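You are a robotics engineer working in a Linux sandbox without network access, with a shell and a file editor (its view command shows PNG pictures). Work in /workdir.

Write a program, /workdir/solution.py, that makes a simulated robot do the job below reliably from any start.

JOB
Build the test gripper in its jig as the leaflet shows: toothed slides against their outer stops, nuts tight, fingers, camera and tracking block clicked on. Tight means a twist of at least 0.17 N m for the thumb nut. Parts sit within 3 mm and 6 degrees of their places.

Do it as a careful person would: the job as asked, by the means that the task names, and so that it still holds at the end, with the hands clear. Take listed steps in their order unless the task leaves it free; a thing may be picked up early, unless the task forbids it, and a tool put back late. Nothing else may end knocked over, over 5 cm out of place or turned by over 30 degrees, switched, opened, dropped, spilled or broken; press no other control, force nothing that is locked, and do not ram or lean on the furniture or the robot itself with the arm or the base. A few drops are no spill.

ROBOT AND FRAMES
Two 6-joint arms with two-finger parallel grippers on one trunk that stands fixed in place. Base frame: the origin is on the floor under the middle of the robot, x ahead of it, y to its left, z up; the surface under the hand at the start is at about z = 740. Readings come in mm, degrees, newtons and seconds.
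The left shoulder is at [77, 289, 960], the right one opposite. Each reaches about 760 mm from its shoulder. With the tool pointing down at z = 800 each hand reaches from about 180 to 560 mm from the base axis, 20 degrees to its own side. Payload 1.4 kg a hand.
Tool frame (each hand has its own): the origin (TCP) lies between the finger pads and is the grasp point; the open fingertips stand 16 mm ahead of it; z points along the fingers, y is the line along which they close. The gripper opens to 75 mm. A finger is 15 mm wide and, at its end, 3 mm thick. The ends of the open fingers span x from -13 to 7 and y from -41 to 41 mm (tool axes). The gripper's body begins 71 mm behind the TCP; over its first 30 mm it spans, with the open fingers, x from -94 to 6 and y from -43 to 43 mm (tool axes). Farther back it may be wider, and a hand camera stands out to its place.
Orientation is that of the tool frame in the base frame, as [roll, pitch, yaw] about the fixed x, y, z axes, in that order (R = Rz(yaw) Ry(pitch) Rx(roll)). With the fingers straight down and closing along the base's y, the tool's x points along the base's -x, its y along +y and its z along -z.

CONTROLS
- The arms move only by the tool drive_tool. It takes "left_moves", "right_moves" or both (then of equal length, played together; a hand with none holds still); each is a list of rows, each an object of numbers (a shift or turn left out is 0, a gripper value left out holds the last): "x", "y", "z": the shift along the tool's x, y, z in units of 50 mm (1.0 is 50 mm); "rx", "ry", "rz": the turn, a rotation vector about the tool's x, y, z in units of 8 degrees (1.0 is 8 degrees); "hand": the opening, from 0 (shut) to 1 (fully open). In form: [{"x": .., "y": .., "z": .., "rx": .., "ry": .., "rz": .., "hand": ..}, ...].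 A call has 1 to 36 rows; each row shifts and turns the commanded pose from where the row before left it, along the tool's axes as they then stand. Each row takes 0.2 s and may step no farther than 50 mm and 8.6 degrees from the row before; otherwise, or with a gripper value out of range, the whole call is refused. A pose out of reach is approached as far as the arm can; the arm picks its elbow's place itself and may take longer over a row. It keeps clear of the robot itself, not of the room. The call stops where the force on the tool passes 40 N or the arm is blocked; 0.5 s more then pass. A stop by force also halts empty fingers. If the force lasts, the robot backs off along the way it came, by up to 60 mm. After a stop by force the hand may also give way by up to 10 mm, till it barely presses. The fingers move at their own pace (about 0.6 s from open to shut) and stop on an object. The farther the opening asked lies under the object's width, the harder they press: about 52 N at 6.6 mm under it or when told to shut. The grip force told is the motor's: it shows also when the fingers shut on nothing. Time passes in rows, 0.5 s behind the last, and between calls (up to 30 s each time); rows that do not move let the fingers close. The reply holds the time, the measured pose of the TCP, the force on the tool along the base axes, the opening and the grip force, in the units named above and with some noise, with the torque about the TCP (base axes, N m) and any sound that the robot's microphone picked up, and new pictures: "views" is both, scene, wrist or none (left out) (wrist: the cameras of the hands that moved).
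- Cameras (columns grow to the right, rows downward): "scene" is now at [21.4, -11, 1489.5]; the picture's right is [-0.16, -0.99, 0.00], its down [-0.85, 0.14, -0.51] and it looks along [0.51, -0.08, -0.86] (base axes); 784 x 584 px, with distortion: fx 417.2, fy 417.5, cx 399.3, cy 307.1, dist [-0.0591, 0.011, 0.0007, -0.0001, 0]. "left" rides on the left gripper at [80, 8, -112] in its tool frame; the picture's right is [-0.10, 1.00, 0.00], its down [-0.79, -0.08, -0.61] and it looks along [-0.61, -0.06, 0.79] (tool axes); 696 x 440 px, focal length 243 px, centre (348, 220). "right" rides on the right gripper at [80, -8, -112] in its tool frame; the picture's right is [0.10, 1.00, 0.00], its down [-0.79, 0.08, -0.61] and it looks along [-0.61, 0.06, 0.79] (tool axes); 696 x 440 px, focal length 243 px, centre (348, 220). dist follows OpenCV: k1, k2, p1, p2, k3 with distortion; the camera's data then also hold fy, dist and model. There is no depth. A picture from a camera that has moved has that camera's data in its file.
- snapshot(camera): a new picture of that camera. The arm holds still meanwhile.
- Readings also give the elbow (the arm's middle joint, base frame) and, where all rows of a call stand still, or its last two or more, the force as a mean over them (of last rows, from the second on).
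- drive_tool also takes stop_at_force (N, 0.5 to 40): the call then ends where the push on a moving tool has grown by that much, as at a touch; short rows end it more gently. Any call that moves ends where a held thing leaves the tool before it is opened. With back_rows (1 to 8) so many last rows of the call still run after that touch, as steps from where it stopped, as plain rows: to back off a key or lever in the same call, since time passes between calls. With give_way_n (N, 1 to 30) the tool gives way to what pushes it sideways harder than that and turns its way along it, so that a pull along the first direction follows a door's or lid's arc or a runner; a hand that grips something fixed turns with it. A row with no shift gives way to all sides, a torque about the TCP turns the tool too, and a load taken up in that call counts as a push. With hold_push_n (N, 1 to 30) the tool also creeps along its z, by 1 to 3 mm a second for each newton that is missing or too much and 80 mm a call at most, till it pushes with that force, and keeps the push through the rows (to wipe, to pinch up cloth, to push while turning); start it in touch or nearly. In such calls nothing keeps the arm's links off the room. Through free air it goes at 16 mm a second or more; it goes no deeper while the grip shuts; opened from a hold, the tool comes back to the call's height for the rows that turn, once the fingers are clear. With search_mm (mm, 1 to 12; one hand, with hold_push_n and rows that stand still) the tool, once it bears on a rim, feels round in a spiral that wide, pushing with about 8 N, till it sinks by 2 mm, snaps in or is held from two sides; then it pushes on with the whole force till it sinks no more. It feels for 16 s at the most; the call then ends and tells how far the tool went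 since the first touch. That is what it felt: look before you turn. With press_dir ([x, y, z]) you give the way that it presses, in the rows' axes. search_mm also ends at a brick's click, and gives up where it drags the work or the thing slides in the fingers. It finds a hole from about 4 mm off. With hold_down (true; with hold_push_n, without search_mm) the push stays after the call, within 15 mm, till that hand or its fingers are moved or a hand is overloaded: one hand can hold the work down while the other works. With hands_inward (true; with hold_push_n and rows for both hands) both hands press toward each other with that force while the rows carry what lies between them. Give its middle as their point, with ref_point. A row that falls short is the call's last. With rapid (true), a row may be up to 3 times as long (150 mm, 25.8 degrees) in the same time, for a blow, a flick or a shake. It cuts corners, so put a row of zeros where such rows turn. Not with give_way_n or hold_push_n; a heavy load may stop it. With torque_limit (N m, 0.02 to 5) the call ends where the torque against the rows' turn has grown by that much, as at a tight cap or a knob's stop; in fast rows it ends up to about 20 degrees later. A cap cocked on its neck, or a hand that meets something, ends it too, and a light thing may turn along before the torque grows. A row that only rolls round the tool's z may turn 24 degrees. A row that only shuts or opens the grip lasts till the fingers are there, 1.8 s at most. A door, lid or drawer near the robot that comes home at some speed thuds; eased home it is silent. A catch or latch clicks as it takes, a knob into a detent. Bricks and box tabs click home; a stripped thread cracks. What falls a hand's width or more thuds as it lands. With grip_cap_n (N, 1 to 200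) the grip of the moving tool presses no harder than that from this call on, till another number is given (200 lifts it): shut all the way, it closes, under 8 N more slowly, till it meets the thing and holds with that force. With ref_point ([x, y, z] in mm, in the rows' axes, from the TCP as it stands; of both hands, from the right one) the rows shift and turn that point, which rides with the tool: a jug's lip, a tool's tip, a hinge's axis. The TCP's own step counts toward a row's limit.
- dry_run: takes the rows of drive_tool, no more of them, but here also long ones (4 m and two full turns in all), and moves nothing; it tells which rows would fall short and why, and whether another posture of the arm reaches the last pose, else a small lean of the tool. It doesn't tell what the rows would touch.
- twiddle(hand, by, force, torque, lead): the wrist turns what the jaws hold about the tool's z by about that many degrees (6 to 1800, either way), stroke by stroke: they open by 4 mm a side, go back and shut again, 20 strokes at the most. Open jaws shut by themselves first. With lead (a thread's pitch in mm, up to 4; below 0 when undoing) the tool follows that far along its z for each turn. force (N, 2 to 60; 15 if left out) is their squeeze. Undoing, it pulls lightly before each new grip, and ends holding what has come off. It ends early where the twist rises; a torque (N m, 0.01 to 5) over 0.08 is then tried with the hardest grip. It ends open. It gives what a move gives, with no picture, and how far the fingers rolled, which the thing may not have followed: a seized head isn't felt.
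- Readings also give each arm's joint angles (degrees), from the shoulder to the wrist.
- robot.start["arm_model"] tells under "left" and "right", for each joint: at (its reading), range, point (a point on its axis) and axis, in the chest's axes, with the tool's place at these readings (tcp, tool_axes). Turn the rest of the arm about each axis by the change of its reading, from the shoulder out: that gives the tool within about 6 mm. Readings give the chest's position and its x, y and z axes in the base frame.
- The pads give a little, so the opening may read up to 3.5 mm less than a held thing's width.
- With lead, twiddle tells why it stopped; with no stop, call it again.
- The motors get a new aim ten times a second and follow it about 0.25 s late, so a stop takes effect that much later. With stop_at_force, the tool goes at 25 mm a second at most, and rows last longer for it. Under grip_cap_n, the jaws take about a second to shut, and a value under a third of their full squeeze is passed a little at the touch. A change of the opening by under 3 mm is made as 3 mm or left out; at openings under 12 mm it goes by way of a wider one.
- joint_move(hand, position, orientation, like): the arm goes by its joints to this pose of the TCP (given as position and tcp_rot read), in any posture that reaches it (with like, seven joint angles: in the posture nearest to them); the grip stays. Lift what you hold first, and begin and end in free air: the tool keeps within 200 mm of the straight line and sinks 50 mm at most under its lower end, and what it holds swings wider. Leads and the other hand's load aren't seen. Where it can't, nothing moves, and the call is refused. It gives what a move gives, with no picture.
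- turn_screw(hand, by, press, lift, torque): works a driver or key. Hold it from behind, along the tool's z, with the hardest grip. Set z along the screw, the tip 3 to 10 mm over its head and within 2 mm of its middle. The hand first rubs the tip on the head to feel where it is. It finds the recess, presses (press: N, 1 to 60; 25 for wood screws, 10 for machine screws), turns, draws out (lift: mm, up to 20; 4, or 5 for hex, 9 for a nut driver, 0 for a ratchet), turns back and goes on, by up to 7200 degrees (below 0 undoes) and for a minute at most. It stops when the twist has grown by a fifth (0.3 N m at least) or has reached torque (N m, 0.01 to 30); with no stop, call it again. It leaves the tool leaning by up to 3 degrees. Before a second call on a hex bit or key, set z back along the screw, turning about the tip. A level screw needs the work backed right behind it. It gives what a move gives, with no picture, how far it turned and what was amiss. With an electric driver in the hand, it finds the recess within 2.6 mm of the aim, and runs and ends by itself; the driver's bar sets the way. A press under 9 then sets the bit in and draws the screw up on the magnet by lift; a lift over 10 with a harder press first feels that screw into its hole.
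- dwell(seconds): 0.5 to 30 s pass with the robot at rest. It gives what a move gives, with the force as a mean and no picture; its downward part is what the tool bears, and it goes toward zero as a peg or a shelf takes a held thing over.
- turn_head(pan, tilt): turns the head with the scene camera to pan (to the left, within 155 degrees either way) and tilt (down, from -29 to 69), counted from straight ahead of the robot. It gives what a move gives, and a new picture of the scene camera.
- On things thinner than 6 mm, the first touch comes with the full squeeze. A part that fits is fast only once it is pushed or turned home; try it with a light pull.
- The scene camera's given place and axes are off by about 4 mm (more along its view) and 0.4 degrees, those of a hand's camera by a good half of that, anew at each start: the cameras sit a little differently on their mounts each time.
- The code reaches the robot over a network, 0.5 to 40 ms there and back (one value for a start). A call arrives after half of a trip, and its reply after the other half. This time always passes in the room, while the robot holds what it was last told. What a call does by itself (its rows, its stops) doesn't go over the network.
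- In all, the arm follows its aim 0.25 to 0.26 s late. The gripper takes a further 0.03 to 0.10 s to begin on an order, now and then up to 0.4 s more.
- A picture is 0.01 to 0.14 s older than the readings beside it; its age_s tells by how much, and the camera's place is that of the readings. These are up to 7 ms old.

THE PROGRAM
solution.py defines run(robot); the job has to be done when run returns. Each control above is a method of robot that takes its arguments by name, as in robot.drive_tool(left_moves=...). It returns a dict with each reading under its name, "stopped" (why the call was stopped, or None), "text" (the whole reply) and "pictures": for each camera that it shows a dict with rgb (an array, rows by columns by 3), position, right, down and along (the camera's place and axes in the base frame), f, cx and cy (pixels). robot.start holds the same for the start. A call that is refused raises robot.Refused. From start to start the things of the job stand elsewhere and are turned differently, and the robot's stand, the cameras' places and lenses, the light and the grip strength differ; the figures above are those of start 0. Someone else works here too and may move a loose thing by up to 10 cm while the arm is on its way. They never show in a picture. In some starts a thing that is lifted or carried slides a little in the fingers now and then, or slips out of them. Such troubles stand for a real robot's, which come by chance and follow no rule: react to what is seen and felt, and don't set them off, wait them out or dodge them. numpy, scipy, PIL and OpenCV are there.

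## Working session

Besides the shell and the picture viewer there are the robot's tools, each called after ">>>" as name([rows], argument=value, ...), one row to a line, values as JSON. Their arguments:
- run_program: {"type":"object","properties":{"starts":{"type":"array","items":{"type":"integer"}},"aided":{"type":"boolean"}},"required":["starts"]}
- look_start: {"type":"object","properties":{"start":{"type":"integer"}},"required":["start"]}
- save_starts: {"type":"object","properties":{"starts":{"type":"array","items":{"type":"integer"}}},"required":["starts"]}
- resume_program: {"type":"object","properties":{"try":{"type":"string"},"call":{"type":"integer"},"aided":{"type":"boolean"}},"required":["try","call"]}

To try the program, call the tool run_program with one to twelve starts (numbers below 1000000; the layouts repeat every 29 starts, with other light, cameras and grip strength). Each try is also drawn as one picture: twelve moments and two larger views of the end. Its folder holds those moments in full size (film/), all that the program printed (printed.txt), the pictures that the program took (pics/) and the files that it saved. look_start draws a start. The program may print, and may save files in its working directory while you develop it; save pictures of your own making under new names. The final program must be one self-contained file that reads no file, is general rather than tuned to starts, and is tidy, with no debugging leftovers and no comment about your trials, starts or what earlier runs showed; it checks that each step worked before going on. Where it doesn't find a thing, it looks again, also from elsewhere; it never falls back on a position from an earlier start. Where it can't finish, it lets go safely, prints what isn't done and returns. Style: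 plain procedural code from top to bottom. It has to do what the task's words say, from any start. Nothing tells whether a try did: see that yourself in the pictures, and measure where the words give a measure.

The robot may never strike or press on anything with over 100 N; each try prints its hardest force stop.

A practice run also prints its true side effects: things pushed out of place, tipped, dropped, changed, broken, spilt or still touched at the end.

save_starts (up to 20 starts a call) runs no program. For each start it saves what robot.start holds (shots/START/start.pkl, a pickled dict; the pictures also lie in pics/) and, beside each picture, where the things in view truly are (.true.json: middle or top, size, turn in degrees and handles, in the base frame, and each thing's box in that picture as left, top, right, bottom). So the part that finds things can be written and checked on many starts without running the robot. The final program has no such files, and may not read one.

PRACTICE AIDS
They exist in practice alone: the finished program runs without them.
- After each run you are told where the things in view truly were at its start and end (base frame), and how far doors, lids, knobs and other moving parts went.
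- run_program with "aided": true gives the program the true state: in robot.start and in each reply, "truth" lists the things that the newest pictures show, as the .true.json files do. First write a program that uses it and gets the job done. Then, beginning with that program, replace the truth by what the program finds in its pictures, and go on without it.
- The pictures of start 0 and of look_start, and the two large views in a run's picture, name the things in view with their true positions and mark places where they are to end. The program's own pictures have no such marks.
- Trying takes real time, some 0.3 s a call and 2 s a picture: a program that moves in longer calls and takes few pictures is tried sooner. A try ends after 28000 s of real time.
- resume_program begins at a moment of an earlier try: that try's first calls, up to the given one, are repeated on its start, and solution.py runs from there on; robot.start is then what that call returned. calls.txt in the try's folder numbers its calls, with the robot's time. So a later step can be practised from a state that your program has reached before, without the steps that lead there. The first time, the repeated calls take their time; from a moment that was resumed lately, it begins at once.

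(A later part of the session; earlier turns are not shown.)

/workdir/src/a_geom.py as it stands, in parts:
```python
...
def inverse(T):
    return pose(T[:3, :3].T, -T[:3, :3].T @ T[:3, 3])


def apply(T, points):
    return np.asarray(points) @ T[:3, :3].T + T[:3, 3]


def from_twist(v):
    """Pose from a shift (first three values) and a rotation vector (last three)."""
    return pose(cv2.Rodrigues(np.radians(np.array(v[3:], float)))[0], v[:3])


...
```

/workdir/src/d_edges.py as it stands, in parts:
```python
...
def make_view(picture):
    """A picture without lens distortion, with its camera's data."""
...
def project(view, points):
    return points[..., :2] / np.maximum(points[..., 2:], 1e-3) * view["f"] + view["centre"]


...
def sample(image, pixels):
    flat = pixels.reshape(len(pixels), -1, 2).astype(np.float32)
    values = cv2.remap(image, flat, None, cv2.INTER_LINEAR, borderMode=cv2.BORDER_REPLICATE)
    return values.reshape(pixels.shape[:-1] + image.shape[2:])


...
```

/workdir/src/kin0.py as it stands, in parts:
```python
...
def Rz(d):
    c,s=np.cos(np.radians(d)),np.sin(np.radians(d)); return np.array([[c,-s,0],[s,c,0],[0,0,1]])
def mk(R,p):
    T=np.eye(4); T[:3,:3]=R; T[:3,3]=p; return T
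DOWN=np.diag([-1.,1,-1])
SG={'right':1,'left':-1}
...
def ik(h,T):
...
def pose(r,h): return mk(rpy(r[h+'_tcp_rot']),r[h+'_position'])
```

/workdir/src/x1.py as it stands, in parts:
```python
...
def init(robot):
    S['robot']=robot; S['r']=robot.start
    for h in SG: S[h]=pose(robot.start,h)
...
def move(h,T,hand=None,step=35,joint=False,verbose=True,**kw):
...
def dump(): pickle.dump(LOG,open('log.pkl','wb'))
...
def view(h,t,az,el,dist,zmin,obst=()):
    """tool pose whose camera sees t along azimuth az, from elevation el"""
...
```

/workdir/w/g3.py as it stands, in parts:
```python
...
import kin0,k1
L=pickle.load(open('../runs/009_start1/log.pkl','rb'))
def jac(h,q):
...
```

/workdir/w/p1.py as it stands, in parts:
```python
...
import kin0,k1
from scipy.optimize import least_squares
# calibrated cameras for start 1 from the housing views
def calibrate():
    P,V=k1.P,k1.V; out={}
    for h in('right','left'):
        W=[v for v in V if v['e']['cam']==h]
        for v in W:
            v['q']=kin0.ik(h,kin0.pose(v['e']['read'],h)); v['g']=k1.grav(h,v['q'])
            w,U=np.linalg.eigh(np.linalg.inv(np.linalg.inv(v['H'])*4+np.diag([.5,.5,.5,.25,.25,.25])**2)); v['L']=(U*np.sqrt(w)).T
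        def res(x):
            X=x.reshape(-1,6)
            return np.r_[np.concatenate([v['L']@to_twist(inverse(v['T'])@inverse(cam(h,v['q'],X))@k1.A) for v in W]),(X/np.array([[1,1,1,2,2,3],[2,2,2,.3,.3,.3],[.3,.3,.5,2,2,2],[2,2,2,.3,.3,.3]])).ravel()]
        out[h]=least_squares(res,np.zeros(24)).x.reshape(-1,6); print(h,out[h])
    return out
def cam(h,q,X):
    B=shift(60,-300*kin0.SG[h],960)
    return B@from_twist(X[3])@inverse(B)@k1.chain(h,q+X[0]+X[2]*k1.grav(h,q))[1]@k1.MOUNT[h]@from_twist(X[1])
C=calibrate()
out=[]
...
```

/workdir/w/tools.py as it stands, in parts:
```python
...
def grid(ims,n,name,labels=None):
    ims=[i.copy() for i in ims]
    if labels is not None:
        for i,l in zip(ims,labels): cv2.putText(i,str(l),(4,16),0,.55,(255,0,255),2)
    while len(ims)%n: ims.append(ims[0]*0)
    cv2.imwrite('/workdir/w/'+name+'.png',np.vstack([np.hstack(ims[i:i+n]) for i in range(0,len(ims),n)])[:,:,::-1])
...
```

View /workdir/w/a.png

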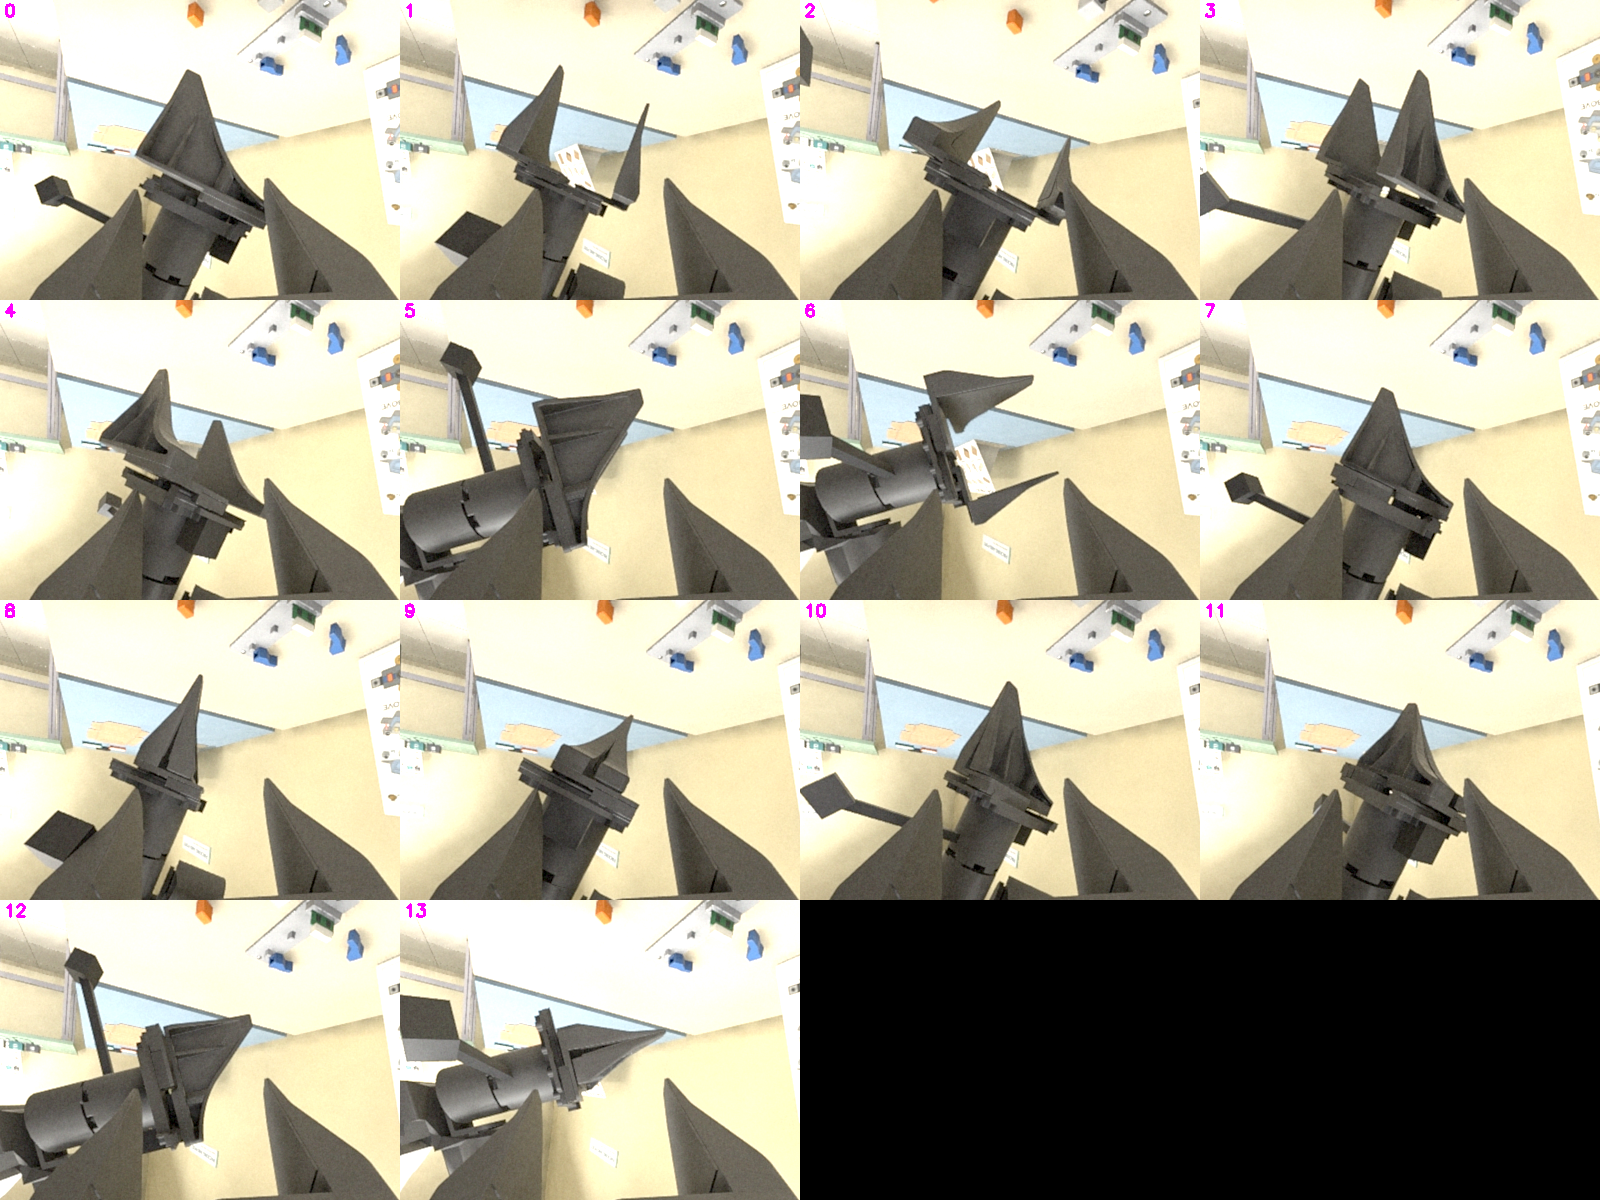

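```bash
cd /workdir/w; cat > g4.py <<'E'
from mfit import *
import kin0,k1
exec(open('p1.py').read().split('out=[]')[0].split('from scipy.optimize import least_squares')[1].replace('print(h,out[h])','pass').replace('def calibrate','from scipy.optimize import least_squares\ndef calibrate'))
pickle.dump(C,open('C1.pkl','wb'))
L=pickle.load(open('../runs/009_start1/log.pkl','rb'))
H=[e for e in L if e['tg']=='hand']
def plane(e,O,u,v,lo,hi,s=3.6):
    r=e['read']; Cl=cam('left',kin0.ik('left',kin0.pose(r,'left')),C['left'])
    Tr=cam('right',kin0.ik('right',kin0.pose(r,'right')),C['right'])@inverse(k1.MOUNT['right']@from_twist(C['right'][1]))
    T=inverse(Cl)@Tr; view=make_view(e['pic'])
    a,b=np.meshgrid(np.arange(lo[0],hi[0],1/s),np.arange(lo[1],hi[1],1/s))
    P=np.array(O)+a[...,None]*np.array(u)+b[...,None]*np.array(v)
    im=sample(view['rgb'],project(view,apply(T,P))); im=(255*np.clip(im/255*2.2,0,1)**.7).astype('uint8').copy()
    for x in range(-200,200,10):
        for y in range(-200,200,10):
            cv2.circle(im,(int((x-lo[0])*s),int((y-lo[1])*s)),3 if x%50==0 and y%50==0 else 1,(255,0,0),-1)
    print(inverse(T)[:3,3])
    return im
ims=[plane(H[7],(0,0,0),(1,0,0),(0,0,1),(-120,-170),(110,30)),plane(H[0],(0,41,0),(1,0,0),(0,0,1),(-120,-170),(110,30)),
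plane(H[8],(0,0,0),(0,1,0),(0,0,1),(-115,-170),(115,30)),plane(H[1],(0,0,0),(0,1,0),(0,0,1),(-115,-170),(115,30))]
tools.grid(ims,2,'a')
E
python g4.py
```

```text
[-51.51 221.57 -72.7 ]
[-50.16 224.75 -75.01]
[199.54  43.5  -77.94]
[203.9   43.3  -78.98]
```

View /workdir/w/a.png

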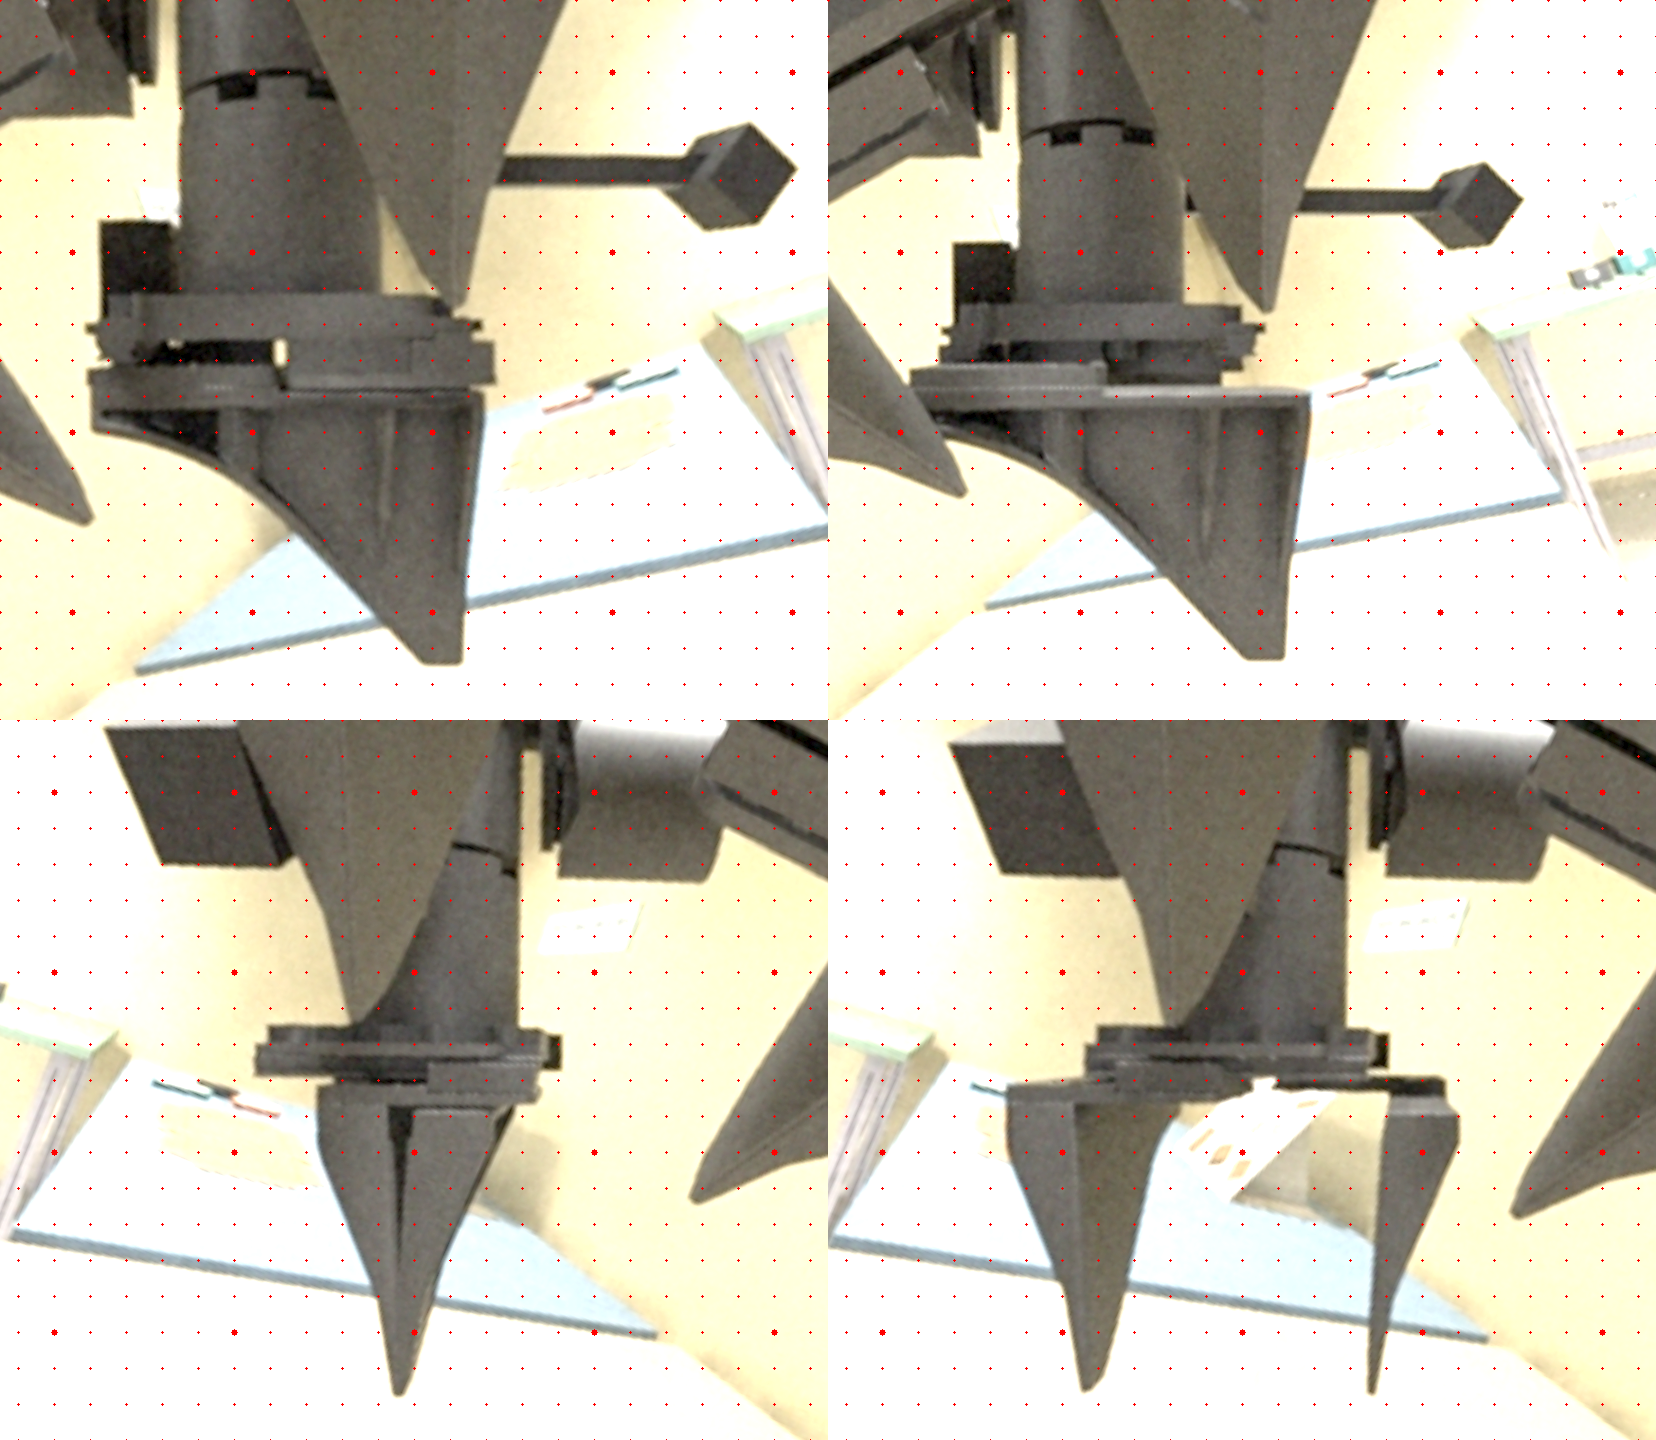

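```bash
cd /workdir
cat > src/e5.py <<'E'
def run(robot):
    init(robot)
    for h in SG: move(h,mk(Rz(-35*SG[h])@DOWN,[250,-480*SG[h],1000]))
    r=robot.turn_head(pan=0,tilt=57)
    pickle.dump(dict(pic=r['pictures']['scene'],truth=r.get('truth'),read={k:v for k,v in r.items() if k not in('pictures','truth')}),open('scene.pkl','wb'))
E
cat src/kin0.py src/x1.py src/e5.py > solution.py
```

```text
(no output)
```

>>> run_program(starts=[0,1,2,3,4,5,6,7,8,9,10,11], aided=true)

```text
start 0: the program ran to its end; ended at 7 s after 3 calls; force stops 0; side effects: none; picture: runs/010_start0/film.png
truly, at the start (base frame, mm): servo motor middle [341.0, -209.0, 766.0], turned 135.0 degrees; driver card middle [615.0, -264.0, 762.0], turned -90.0 degrees; guide deck middle [688.0, 214.0, 752.0], turned -138.0 degrees; brass pinion middle [502.0, 133.0, 749.0], turned -148.0 degrees; toothed slide middle [422.0, -191.0, 753.0], turned 32.0 degrees; toothed slide middle [359.0, -365.0, 753.0], turned -116.0 degrees; slotted cover middle [396.0, 163.0, 748.0], turned 18.0 degrees; rubber fingertip middle [346.0, -150.0, 749.0], turned -43.0 degrees; rubber fingertip middle [670.0, -91.0, 749.0], turned -125.0 degrees; thumb nut middle [460.0, -68.0, 748.0], turned -145.0 degrees; gripper finger middle [545.0, -303.0, 748.0], turned -102.0 degrees; thumb nut middle [387.0, -92.0, 748.0], turned 98.0 degrees; gripper finger middle [538.0, -441.0, 748.0], turned 98.0 degrees; wrist camera middle [475.0, -410.0, 752.0], turned 175.0 degrees; tracking block middle [491.0, 211.0, 752.0], turned 39.0 degrees; tennis ball middle [389.0, 310.0, 777.0], turned -92.0 degrees
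truly, at the end (base frame, mm): servo motor middle [341.0, -209.0, 766.0], turned 135.0 degrees; driver card middle [615.0, -264.0, 762.0], turned -90.0 degrees; guide deck middle [688.0, 214.0, 752.0], turned -138.0 degrees; brass pinion middle [502.0, 133.0, 749.0], turned -148.0 degrees; toothed slide middle [422.0, -191.0, 753.0], turned 32.0 degrees; toothed slide middle [359.0, -365.0, 753.0], turned -116.0 degrees; slotted cover middle [396.0, 163.0, 748.0], turned 18.0 degrees; rubber fingertip middle [346.0, -150.0, 749.0], turned -43.0 degrees; rubber fingertip middle [670.0, -91.0, 749.0], turned -125.0 degrees; thumb nut middle [460.0, -68.0, 748.0], turned -145.0 degrees; gripper finger middle [545.0, -303.0, 748.0], turned -102.0 degrees; thumb nut middle [387.0, -92.0, 748.0], turned 98.0 degrees; gripper finger middle [538.0, -441.0, 748.0], turned 98.0 degrees; wrist camera middle [475.0, -410.0, 752.0], turned 175.0 degrees; tracking block middle [491.0, 211.0, 752.0], turned 39.0 degrees; tennis ball middle [389.0, 310.0, 777.0], turned -92.0 degrees

start 1: the program ran to its end; ended at 5 s after 3 calls; force stops 0; side effects: none; picture: runs/010_start1/film.png
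truly, at the start (base frame, mm): servo motor middle [469.0, 337.0, 766.0], turned 31.0 degrees; driver card middle [565.0, -164.0, 762.0], turned -90.0 degrees; guide deck middle [630.0, 305.0, 752.0], turned -179.0 degrees; brass pinion middle [438.0, 280.0, 749.0], turned -162.0 degrees; toothed slide middle [308.0, -115.0, 753.0], turned 87.0 degrees; toothed slide middle [389.0, -154.0, 753.0], turned -72.0 degrees; slotted cover middle [636.0, 80.0, 748.0], turned 60.0 degrees; rubber fingertip middle [327.0, -257.0, 749.0], turned 153.0 degrees; rubber fingertip middle [436.0, -248.0, 749.0], turned 61.0 degrees; thumb nut middle [325.0, 151.0, 748.0], turned 24.0 degrees; gripper finger middle [656.0, -189.0, 748.0], turned -105.0 degrees; thumb nut middle [297.0, -32.0, 748.0], turned 36.0 degrees; gripper finger middle [603.0, -277.0, 751.0], turned 89.0 degrees; wrist camera middle [495.0, -158.0, 752.0], turned 62.0 degrees; tracking block middle [439.0, 457.0, 752.0], turned -127.0 degrees; gripper housing middle [495.0, 30.0, 779.0], turned -90.0 degrees
truly, at the end (base frame, mm): servo motor middle [469.0, 337.0, 766.0], turned 31.0 degrees; driver card middle [565.0, -164.0, 762.0], turned -90.0 degrees; guide deck middle [630.0, 305.0, 752.0], turned -179.0 degrees; brass pinion middle [438.0, 280.0, 749.0], turned -162.0 degrees; toothed slide middle [308.0, -115.0, 753.0], turned 87.0 degrees; toothed slide middle [389.0, -154.0, 753.0], turned -72.0 degrees; slotted cover middle [636.0, 80.0, 748.0], turned 60.0 degrees; rubber fingertip middle [327.0, -257.0, 749.0], turned 153.0 degrees; rubber fingertip middle [436.0, -248.0, 749.0], turned 61.0 degrees; thumb nut middle [325.0, 151.0, 748.0], turned 24.0 degrees; gripper finger middle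 [656.0, -189.0, 748.0], turned -105.0 degrees; thumb nut middle [297.0, -32.0, 748.0], turned 36.0 degrees; gripper finger middle [603.0, -277.0, 751.0], turned 89.0 degrees; wrist camera middle [495.0, -158.0, 752.0], turned 62.0 degrees; tracking block middle [439.0, 457.0, 752.0], turned -127.0 degrees; tennis ball middle [547.0, 480.0, 777.0], turned -121.0 degrees

start 2: the program ran to its end; ended at 6 s after 3 calls; force stops 0; side effects: none; picture: runs/010_start2/film.png
truly, at the start (base frame, mm): servo motor middle [365.0, 228.0, 766.0], turned 83.0 degrees; driver card middle [615.0, -264.0, 762.0], turned -90.0 degrees; guide deck middle [408.0, 48.0, 752.0], turned 68.0 degrees; brass pinion middle [417.0, 338.0, 749.0], turned 13.0 degrees; toothed slide middle [496.0, -272.0, 753.0], turned 32.0 degrees; toothed slide middle [527.0, -416.0, 753.0], turned 123.0 degrees; slotted cover middle [619.0, 89.0, 748.0], turned 177.0 degrees; rubber fingertip middle [415.0, -243.0, 749.0], turned -100.0 degrees; rubber fingertip middle [424.0, -130.0, 749.0], turned -11.0 degrees; thumb nut middle [461.0, -173.0, 748.0], turned -161.0 degrees; gripper finger middle [599.0, -358.0, 753.0], turned 131.0 degrees; thumb nut middle [344.0, -147.0, 748.0], turned 63.0 degrees; gripper finger middle [639.0, -411.0, 751.0], turned -86.0 degrees; wrist camera middle [453.0, -332.0, 752.0], turned 14.0 degrees; tracking block middle [364.0, 171.0, 752.0], turned 165.0 degrees; gripper housing middle [545.0, -70.0, 779.0], turned -90.0 degrees
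truly, at the end (base frame, mm): servo motor middle [365.0, 228.0, 766.0], turned 83.0 degrees; driver card middle [615.0, -264.0, 762.0], turned -90.0 degrees; guide deck middle [408.0, 48.0, 752.0], turned 68.0 degrees; brass pinion middle [417.0, 338.0, 749.0], turned 13.0 degrees; toothed slide middle [496.0, -272.0, 753.0], turned 32.0 degrees; toothed slide middle [527.0, -416.0, 753.0], turned 123.0 degrees; slotted cover middle [619.0, 89.0, 748.0], turned 177.0 degrees; rubber fingertip middle [415.0, -243.0, 749.0], turned -100.0 degrees; rubber fingertip middle [424.0, -130.0, 749.0], turned -11.0 degrees; thumb nut middle [461.0, -173.0, 748.0], turned -161.0 degrees; gripper finger middle [599.0, -358.0, 753.0], turned 131.0 degrees; thumb nut middle [344.0, -147.0, 748.0], turned 63.0 degrees; gripper finger middle [639.0, -411.0, 751.0], turned -86.0 degrees; wrist camera middle [453.0, -332.0, 752.0], turned 14.0 degrees; tracking block middle [364.0, 171.0, 752.0], turned 165.0 degrees; tennis ball middle [535.0, 351.0, 777.0], turned -71.0 degrees

start 3: the program ran to its end; ended at 5 s after 3 calls; force stops 0; side effects: none; picture: runs/010_start3/film.png
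truly, at the start (base frame, mm): servo motor middle [418.0, 111.0, 766.0], turned -140.0 degrees; driver card middle [565.0, -214.0, 762.0], turned -90.0 degrees; guide deck middle [627.0, 260.0, 752.0], turned -88.0 degrees; brass pinion middle [381.0, 397.0, 749.0], turned 154.0 degrees; toothed slide middle [344.0, -213.0, 753.0], turned -127.0 degrees; toothed slide middle [475.0, -385.0, 753.0], turned 127.0 degrees; slotted cover middle [657.0, 12.0, 748.0], turned -166.0 degrees; rubber fingertip middle [303.0, -356.0, 749.0], turned 104.0 degrees; rubber fingertip middle [504.0, -180.0, 749.0], turned 42.0 degrees; thumb nut middle [357.0, -26.0, 748.0], turned 100.0 degrees; gripper finger middle [630.0, -277.0, 748.0], turned -140.0 degrees; thumb nut middle [404.0, -127.0, 748.0], turned 81.0 degrees; gripper finger middle [631.0, -385.0, 748.0], turned -155.0 degrees; wrist camera middle [412.0, -317.0, 752.0], turned -179.0 degrees; tracking block middle [396.0, 51.0, 752.0], turned -112.0 degrees; tennis ball middle [491.0, 393.0, 777.0], turned -86.0 degrees
truly, at the end (base frame, mm): servo motor middle [418.0, 111.0, 766.0], turned -140.0 degrees; driver card middle [565.0, -214.0, 762.0], turned -90.0 degrees; guide deck middle [627.0, 260.0, 752.0], turned -88.0 degrees; brass pinion middle [381.0, 397.0, 749.0], turned 154.0 degrees; toothed slide middle [344.0, -213.0, 753.0], turned -127.0 degrees; toothed slide middle [475.0, -385.0, 753.0], turned 127.0 degrees; slotted cover middle [657.0, 12.0, 748.0], turned -166.0 degrees; rubber fingertip middle [303.0, -356.0, 749.0], turned 104.0 degrees; rubber fingertip middle [504.0, -180.0, 749.0], turned 42.0 degrees; thumb nut middle [357.0, -26.0, 748.0], turned 100.0 degrees; gripper finger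 middle [630.0, -277.0, 748.0], turned -140.0 degrees; thumb nut middle [404.0, -127.0, 748.0], turned 81.0 degrees; gripper finger middle [631.0, -385.0, 748.0], turned -155.0 degrees; wrist camera middle [412.0, -317.0, 752.0], turned -179.0 degrees; tracking block middle [396.0, 51.0, 752.0], turned -112.0 degrees; tennis ball middle [491.0, 393.0, 777.0], turned -86.0 degrees

start 4: the program ran to its end; ended at 5 s after 3 calls; force stops 0; side effects: none; picture: runs/010_start4/film.png
truly, at the start (base frame, mm): servo motor middle [398.0, 325.0, 766.0], turned 130.0 degrees; driver card middle [565.0, -214.0, 762.0], turned -90.0 degrees; guide deck middle [390.0, 194.0, 752.0], turned 175.0 degrees; brass pinion middle [398.0, 17.0, 749.0], turned -144.0 degrees; toothed slide middle [317.0, -224.0, 753.0], turned -52.0 degrees; toothed slide middle [363.0, -319.0, 753.0], turned -130.0 degrees; slotted cover middle [585.0, 319.0, 748.0], turned -101.0 degrees; rubber fingertip middle [356.0, -60.0, 749.0], turned -71.0 degrees; rubber fingertip middle [487.0, -145.0, 749.0], turned 166.0 degrees; thumb nut middle [402.0, 84.0, 748.0], turned -171.0 degrees; gripper finger middle [650.0, -240.0, 748.0], turned -37.0 degrees; thumb nut middle [386.0, -109.0, 748.0], turned 133.0 degrees; gripper finger middle [645.0, -349.0, 748.0], turned -144.0 degrees; wrist camera middle [457.0, -285.0, 752.0], turned 100.0 degrees; tracking block middle [490.0, 186.0, 752.0], turned -5.0 degrees; gripper housing middle [495.0, -20.0, 779.0], turned -90.0 degrees
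truly, at the end (base frame, mm): servo motor middle [398.0, 325.0, 766.0], turned 130.0 degrees; driver card middle [565.0, -214.0, 762.0], turned -90.0 degrees; guide deck middle [390.0, 194.0, 752.0], turned 175.0 degrees; brass pinion middle [398.0, 17.0, 749.0], turned -144.0 degrees; toothed slide middle [317.0, -224.0, 753.0], turned -52.0 degrees; toothed slide middle [363.0, -319.0, 753.0], turned -130.0 degrees; slotted cover middle [585.0, 319.0, 748.0], turned -101.0 degrees; rubber fingertip middle [356.0, -60.0, 749.0], turned -71.0 degrees; rubber fingertip middle [487.0, -145.0, 749.0], turned 166.0 degrees; thumb nut middle [402.0, 84.0, 748.0], turned -171.0 degrees; gripper finger middle [650.0, -240.0, 748.0], turned -37.0 degrees; thumb nut middle [386.0, -109.0, 748.0], turned 133.0 degrees; gripper finger middle [645.0, -349.0, 748.0], turned -144.0 degrees; wrist camera middle [457.0, -285.0, 752.0], turned 100.0 degrees; tracking block middle [490.0, 186.0, 752.0], turned -5.0 degrees; tennis ball middle [441.0, 434.0, 777.0], turned -67.0 degrees

start 5: the program ran to its end; ended at 5 s after 3 calls; force stops 0; side effects: none; picture: runs/010_start5/film.png
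truly, at the start (base frame, mm): servo motor middle [357.0, 282.0, 766.0], turned 46.0 degrees; driver card middle [615.0, -164.0, 762.0], turned -90.0 degrees; guide deck middle [397.0, 137.0, 752.0], turned -97.0 degrees; brass pinion middle [529.0, 306.0, 749.0], turned 125.0 degrees; toothed slide middle [465.0, -190.0, 753.0], turned -30.0 degrees; toothed slide middle [458.0, -353.0, 753.0], turned -41.0 degrees; slotted cover middle [698.0, 6.0, 748.0], turned 87.0 degrees; rubber fingertip middle [681.0, -160.0, 749.0], turned 62.0 degrees; rubber fingertip middle [441.0, -127.0, 749.0], turned 42.0 degrees; thumb nut middle [327.0, 43.0, 748.0], turned 162.0 degrees; gripper finger middle [600.0, -241.0, 753.0], turned 3.0 degrees; thumb nut middle [434.0, -5.0, 748.0], turned -15.0 degrees; gripper finger middle [660.0, -387.0, 748.0], turned 82.0 degrees; wrist camera middle [396.0, -272.0, 752.0], turned -157.0 degrees; tracking block middle [484.0, 163.0, 752.0], turned -60.0 degrees; tennis ball middle [485.0, 417.0, 777.0], turned -83.0 degrees
truly, at the end (base frame, mm): servo motor middle [357.0, 282.0, 766.0], turned 46.0 degrees; driver card middle [615.0, -164.0, 762.0], turned -90.0 degrees; guide deck middle [397.0, 137.0, 752.0], turned -97.0 degrees; brass pinion middle [529.0, 306.0, 749.0], turned 125.0 degrees; toothed slide middle [465.0, -190.0, 753.0], turned -30.0 degrees; toothed slide middle [458.0, -353.0, 753.0], turned -41.0 degrees; slotted cover middle [698.0, 6.0, 748.0], turned 87.0 degrees; rubber fingertip middle [681.0, -160.0, 749.0], turned 62.0 degrees; rubber fingertip middle [441.0, -127.0, 749.0], turned 42.0 degrees; thumb nut middle [327.0, 43.0, 748.0], turned 162.0 degrees; gripper finger middle [600.0, -241.0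, 753.0], turned 3.0 degrees; thumb nut middle [434.0, -5.0, 748.0], turned -15.0 degrees; gripper finger middle [660.0, -387.0, 748.0], turned 82.0 degrees; wrist camera middle [396.0, -272.0, 752.0], turned -157.0 degrees; tracking block middle [484.0, 163.0, 752.0], turned -60.0 degrees; tennis ball middle [485.0, 417.0, 777.0], turned -83.0 degrees

start 6: the program ran to its end; ended at 4 s after 3 calls; force stops 0; side effects: none; picture: runs/010_start6/film.png
truly, at the start (base frame, mm): servo motor middle [397.0, 122.0, 766.0], turned 85.0 degrees; driver card middle [565.0, -114.0, 762.0], turned -90.0 degrees; guide deck middle [413.0, 247.0, 752.0], turned -102.0 degrees; brass pinion middle [306.0, 351.0, 749.0], turned -136.0 degrees; toothed slide middle [397.0, -82.0, 753.0], turned -166.0 degrees; toothed slide middle [338.0, -234.0, 753.0], turned -70.0 degrees; slotted cover middle [621.0, 284.0, 748.0], turned -112.0 degrees; rubber fingertip middle [405.0, -8.0, 749.0], turned 139.0 degrees; rubber fingertip middle [678.0, -4.0, 749.0], turned 52.0 degrees; thumb nut middle [325.0, 71.0, 748.0], turned -33.0 degrees; gripper finger middle [612.0, -47.0, 748.0], turned 29.0 degrees; thumb nut middle [360.0, 4.0, 748.0], turned -65.0 degrees; gripper finger middle [497.0, -307.0, 748.0], turned -31.0 degrees; wrist camera middle [315.0, -162.0, 752.0], turned 61.0 degrees; tracking block middle [589.0, 94.0, 752.0], turned -157.0 degrees; tennis ball middle [416.0, 400.0, 777.0], turned -63.0 degrees
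truly, at the end (base frame, mm): servo motor middle [397.0, 122.0, 766.0], turned 85.0 degrees; driver card middle [565.0, -114.0, 762.0], turned -90.0 degrees; guide deck middle [413.0, 247.0, 752.0], turned -102.0 degrees; brass pinion middle [306.0, 351.0, 749.0], turned -136.0 degrees; toothed slide middle [397.0, -82.0, 753.0], turned -166.0 degrees; toothed slide middle [338.0, -234.0, 753.0], turned -70.0 degrees; slotted cover middle [621.0, 284.0, 748.0], turned -112.0 degrees; rubber fingertip middle [405.0, -8.0, 749.0], turned 139.0 degrees; rubber fingertip middle [678.0, -4.0, 749.0], turned 52.0 degrees; thumb nut middle [325.0, 71.0, 748.0], turned -33.0 degrees; gripper finger middle [612.0, -47.0, 748.0], turned 29.0 degrees; thumb nut middle [360.0, 4.0, 748.0], turned -65.0 degrees; gripper finger middle [497.0, -307.0, 748.0], turned -31.0 degrees; wrist camera middle [315.0, -162.0, 752.0], turned 61.0 degrees; tracking block middle [589.0, 94.0, 752.0], turned -157.0 degrees; tennis ball middle [416.0, 400.0, 777.0], turned -63.0 degrees

start 7: the program ran to its end; ended at 4 s after 3 calls; force stops 0; side effects: none; picture: runs/010_start7/film.png
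truly, at the start (base frame, mm): servo motor middle [410.0, 266.0, 766.0], turned 144.0 degrees; driver card middle [565.0, -114.0, 762.0], turned -90.0 degrees; guide deck middle [614.0, 108.0, 752.0], turned -178.0 degrees; brass pinion middle [301.0, 342.0, 749.0], turned -109.0 degrees; toothed slide middle [316.0, -185.0, 753.0], turned 109.0 degrees; toothed slide middle [480.0, -221.0, 753.0], turned 143.0 degrees; slotted cover middle [566.0, 319.0, 748.0], turned 152.0 degrees; rubber fingertip middle [564.0, -302.0, 749.0], turned -49.0 degrees; rubber fingertip middle [398.0, 120.0, 749.0], turned -105.0 degrees; thumb nut middle [351.0, 216.0, 748.0], turned 121.0 degrees; gripper finger middle [584.0, -193.0, 753.0], turned -138.0 degrees; thumb nut middle [309.0, 21.0, 748.0], turned 144.0 degrees; gripper finger middle [443.0, -293.0, 748.0], turned -127.0 degrees; wrist camera middle [384.0, -175.0, 752.0], turned -144.0 degrees; tracking block middle [471.0, 278.0, 752.0], turned -2.0 degrees; tennis ball middle [452.0, 521.0, 777.0], turned -75.0 degrees
truly, at the end (base frame, mm): servo motor middle [410.0, 266.0, 766.0], turned 144.0 degrees; driver card middle [565.0, -114.0, 762.0], turned -90.0 degrees; guide deck middle [614.0, 108.0, 752.0], turned -178.0 degrees; brass pinion middle [301.0, 342.0, 749.0], turned -109.0 degrees; toothed slide middle [316.0, -185.0, 753.0], turned 109.0 degrees; toothed slide middle [480.0, -221.0, 753.0], turned 143.0 degrees; slotted cover middle [566.0, 319.0, 748.0], turned 152.0 degrees; rubber fingertip middle [564.0, -302.0, 749.0], turned -49.0 degrees; rubber fingertip middle [398.0, 120.0, 749.0], turned -105.0 degrees; thumb nut middle [351.0, 216.0, 748.0], turned 121.0 degrees; gripper finger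 middle [584.0, -193.0, 753.0], turned -138.0 degrees; thumb nut middle [309.0, 21.0, 748.0], turned 144.0 degrees; gripper finger middle [443.0, -293.0, 748.0], turned -127.0 degrees; wrist camera middle [384.0, -175.0, 752.0], turned -144.0 degrees; tracking block middle [471.0, 278.0, 752.0], turned -2.0 degrees; tennis ball middle [452.0, 521.0, 777.0], turned -75.0 degrees

start 8: the program ran to its end; ended at 5 s after 3 calls; force stops 0; side effects: none; picture: runs/010_start8/film.png
truly, at the start (base frame, mm): servo motor middle [370.0, 241.0, 766.0], turned 81.0 degrees; driver card middle [615.0, -264.0, 762.0], turned -90.0 degrees; guide deck middle [531.0, 114.0, 752.0], turned -86.0 degrees; brass pinion middle [402.0, 157.0, 749.0], turned 71.0 degrees; toothed slide middle [431.0, -208.0, 753.0], turned -172.0 degrees; toothed slide middle [382.0, -346.0, 753.0], turned -107.0 degrees; slotted cover middle [730.0, 170.0, 748.0], turned -58.0 degrees; rubber fingertip middle [564.0, -218.0, 749.0], turned 97.0 degrees; rubber fingertip middle [435.0, -25.0, 749.0], turned 175.0 degrees; thumb nut middle [391.0, 99.0, 748.0], turned -108.0 degrees; gripper finger middle [607.0, -298.0, 753.0], turned 116.0 degrees; thumb nut middle [439.0, -72.0, 748.0], turned 70.0 degrees; gripper finger middle [566.0, -385.0, 748.0], turned 3.0 degrees; wrist camera middle [456.0, -360.0, 752.0], turned 77.0 degrees; tracking block middle [517.0, 215.0, 752.0], turned -19.0 degrees; tennis ball middle [505.0, 379.0, 777.0], turned -113.0 degrees
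truly, at the end (base frame, mm): servo motor middle [370.0, 241.0, 766.0], turned 81.0 degrees; driver card middle [615.0, -264.0, 762.0], turned -90.0 degrees; guide deck middle [531.0, 114.0, 752.0], turned -86.0 degrees; brass pinion middle [402.0, 157.0, 749.0], turned 71.0 degrees; toothed slide middle [431.0, -208.0, 753.0], turned -172.0 degrees; toothed slide middle [382.0, -346.0, 753.0], turned -107.0 degrees; slotted cover middle [730.0, 170.0, 748.0], turned -58.0 degrees; rubber fingertip middle [564.0, -218.0, 749.0], turned 97.0 degrees; rubber fingertip middle [435.0, -25.0, 749.0], turned 175.0 degrees; thumb nut middle [391.0, 99.0, 748.0], turned -108.0 degrees; gripper finger middle [607.0, -298.0, 753.0], turned 116.0 degrees; thumb nut middle [439.0, -72.0, 748.0], turned 70.0 degrees; gripper finger middle [566.0, -385.0, 748.0], turned 3.0 degrees; wrist camera middle [456.0, -360.0, 752.0], turned 77.0 degrees; tracking block middle [517.0, 215.0, 752.0], turned -19.0 degrees; tennis ball middle [505.0, 379.0, 777.0], turned -113.0 degrees

start 9: the program ran to its end; ended at 6 s after 3 calls; force stops 0; side effects: none; picture: runs/010_start9/film.png
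truly, at the start (base frame, mm): servo motor middle [438.0, -235.0, 766.0], turned -25.0 degrees; driver card middle [565.0, -264.0, 762.0], turned -90.0 degrees; guide deck middle [469.0, 96.0, 752.0], turned -86.0 degrees; brass pinion middle [328.0, -101.0, 749.0], turned 42.0 degrees; toothed slide middle [367.0, -304.0, 753.0], turned 114.0 degrees; toothed slide middle [284.0, -337.0, 753.0], turned 54.0 degrees; slotted cover middle [650.0, 74.0, 748.0], turned 18.0 degrees; rubber fingertip middle [386.0, -374.0, 749.0], turned 65.0 degrees; rubber fingertip middle [435.0, -183.0, 749.0], turned 39.0 degrees; thumb nut middle [382.0, 128.0, 748.0], turned -71.0 degrees; gripper finger middle [448.0, -323.0, 748.0], turned 170.0 degrees; thumb nut middle [398.0, -102.0, 748.0], turned -69.0 degrees; gripper finger middle [676.0, -265.0, 748.0], turned -106.0 degrees; wrist camera middle [370.0, -222.0, 752.0], turned -119.0 degrees; tracking block middle [376.0, 182.0, 752.0], turned 79.0 degrees; tennis ball middle [378.0, 360.0, 777.0], turned -70.0 degrees
truly, at the end (base frame, mm): servo motor middle [438.0, -235.0, 766.0], turned -25.0 degrees; driver card middle [565.0, -264.0, 762.0], turned -90.0 degrees; guide deck middle [469.0, 96.0, 752.0], turned -86.0 degrees; brass pinion middle [328.0, -101.0, 749.0], turned 42.0 degrees; toothed slide middle [367.0, -304.0, 753.0], turned 114.0 degrees; toothed slide middle [284.0, -337.0, 753.0], turned 54.0 degrees; slotted cover middle [650.0, 74.0, 748.0], turned 18.0 degrees; rubber fingertip middle [386.0, -374.0, 749.0], turned 65.0 degrees; rubber fingertip middle [435.0, -183.0, 749.0], turned 39.0 degrees; thumb nut middle [382.0, 128.0, 748.0], turned -71.0 degrees; gripper finger middle [448.0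, -323.0, 748.0], turned 170.0 degrees; thumb nut middle [398.0, -102.0, 748.0], turned -69.0 degrees; gripper finger middle [676.0, -265.0, 748.0], turned -106.0 degrees; wrist camera middle [370.0, -222.0, 752.0], turned -119.0 degrees; tracking block middle [376.0, 182.0, 752.0], turned 79.0 degrees; tennis ball middle [378.0, 360.0, 777.0], turned -70.0 degrees

start 10: the program ran to its end; ended at 5 s after 3 calls; force stops 0; side effects: none; picture: runs/010_start10/film.png
truly, at the start (base frame, mm): servo motor middle [332.0, 285.0, 766.0], turned 13.0 degrees; driver card middle [565.0, -114.0, 762.0], turned -90.0 degrees; guide deck middle [552.0, 296.0, 752.0], turned -27.0 degrees; brass pinion middle [398.0, 63.0, 749.0], turned -139.0 degrees; toothed slide middle [300.0, -21.0, 753.0], turned -75.0 degrees; toothed slide middle [459.0, -97.0, 753.0], turned -63.0 degrees; slotted cover middle [624.0, 86.0, 748.0], turned -160.0 degrees; rubber fingertip middle [645.0, -220.0, 749.0], turned -176.0 degrees; rubber fingertip middle [297.0, -271.0, 749.0], turned 131.0 degrees; thumb nut middle [364.0, 127.0, 748.0], turned 131.0 degrees; gripper finger middle [587.0, -207.0, 753.0], turned 27.0 degrees; thumb nut middle [403.0, -50.0, 748.0], turned -7.0 degrees; gripper finger middle [452.0, -292.0, 748.0], turned 25.0 degrees; wrist camera middle [435.0, -224.0, 752.0], turned 100.0 degrees; tracking block middle [558.0, 447.0, 752.0], turned -149.0 degrees; gripper housing middle [495.0, 80.0, 779.0], turned -90.0 degrees
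truly, at the end (base frame, mm): servo motor middle [332.0, 285.0, 766.0], turned 13.0 degrees; driver card middle [565.0, -114.0, 762.0], turned -90.0 degrees; guide deck middle [552.0, 296.0, 752.0], turned -27.0 degrees; brass pinion middle [398.0, 63.0, 749.0], turned -139.0 degrees; toothed slide middle [300.0, -21.0, 753.0], turned -75.0 degrees; toothed slide middle [459.0, -97.0, 753.0], turned -63.0 degrees; slotted cover middle [624.0, 86.0, 748.0], turned -160.0 degrees; rubber fingertip middle [645.0, -220.0, 749.0], turned -176.0 degrees; rubber fingertip middle [297.0, -271.0, 749.0], turned 131.0 degrees; thumb nut middle [364.0, 127.0, 748.0], turned 131.0 degrees; gripper finger middle [587.0, -207.0, 753.0], turned 27.0 degrees; thumb nut middle [403.0, -50.0, 748.0], turned -7.0 degrees; gripper finger middle [452.0, -292.0, 748.0], turned 25.0 degrees; wrist camera middle [435.0, -224.0, 752.0], turned 100.0 degrees; tracking block middle [558.0, 447.0, 752.0], turned -149.0 degrees; tennis ball middle [372.0, 496.0, 777.0], turned -56.0 degrees

start 11: the program ran to its end; ended at 5 s after 3 calls; force stops 0; side effects: none; picture: runs/010_start11/film.png
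truly, at the start (base frame, mm): servo motor middle [414.0, 273.0, 766.0], turned -104.0 degrees; driver card middle [565.0, -214.0, 762.0], turned -90.0 degrees; guide deck middle [335.0, 138.0, 752.0], turned -1.0 degrees; brass pinion middle [348.0, 280.0, 749.0], turned 106.0 degrees; toothed slide middle [377.0, -130.0, 753.0], turned -156.0 degrees; toothed slide middle [352.0, -249.0, 753.0], turned -67.0 degrees; slotted cover middle [553.0, 194.0, 748.0], turned -125.0 degrees; rubber fingertip middle [402.0, -218.0, 749.0], turned -5.0 degrees; rubber fingertip middle [661.0, -173.0, 749.0], turned -158.0 degrees; thumb nut middle [344.0, -8.0, 748.0], turned 50.0 degrees; gripper finger middle [490.0, -204.0, 748.0], turned 157.0 degrees; thumb nut middle [313.0, -67.0, 748.0], turned -89.0 degrees; gripper finger middle [610.0, -419.0, 748.0], turned -7.0 degrees; wrist camera middle [461.0, -313.0, 752.0], turned -72.0 degrees; tracking block middle [445.0, 198.0, 752.0], turned -135.0 degrees; gripper housing middle [495.0, -20.0, 779.0], turned -90.0 degrees
truly, at the end (base frame, mm): servo motor middle [414.0, 273.0, 766.0], turned -104.0 degrees; driver card middle [565.0, -214.0, 762.0], turned -90.0 degrees; guide deck middle [335.0, 138.0, 752.0], turned -1.0 degrees; brass pinion middle [348.0, 280.0, 749.0], turned 106.0 degrees; toothed slide middle [377.0, -130.0, 753.0], turned -156.0 degrees; toothed slide middle [352.0, -249.0, 753.0], turned -67.0 degrees; slotted cover middle [553.0, 194.0, 748.0], turned -125.0 degrees; rubber fingertip middle [402.0, -218.0, 749.0], turned -5.0 degrees; rubber fingertip middle [661.0, -173.0, 749.0], turned -158.0 degrees; thumb nut middle [344.0, -8.0, 748.0], turned 50.0 degrees; gripper finger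 middle [490.0, -204.0, 748.0], turned 157.0 degrees; thumb nut middle [313.0, -67.0, 748.0], turned -89.0 degrees; gripper finger middle [610.0, -419.0, 748.0], turned -7.0 degrees; wrist camera middle [461.0, -313.0, 752.0], turned -72.0 degrees; tracking block middle [445.0, 198.0, 752.0], turned -135.0 degrees; tennis ball middle [584.0, 431.0, 777.0], turned -61.0 degrees
```

```bash
cd /workdir; ls runs
```

```text
003_start1
004_start1
005_start1
006_start1
007_start1
008_start1
009_start1
010_start0
010_start1
010_start10
010_start11
010_start2
010_start3
010_start4
010_start5
010_start6
010_start7
010_start8
010_start9
```

```bash
cd /workdir/w; cat > s1.py <<'E'
from tools import *
ims=[pickle.load(open(f'../runs/010_start{k}/scene.pkl','rb'))['pic']['rgb'][130:440,90:700] for k in range(12)]
grid(ims,3,'a',list(range(12)))
E
python s1.py
```

```text
(no output)
```

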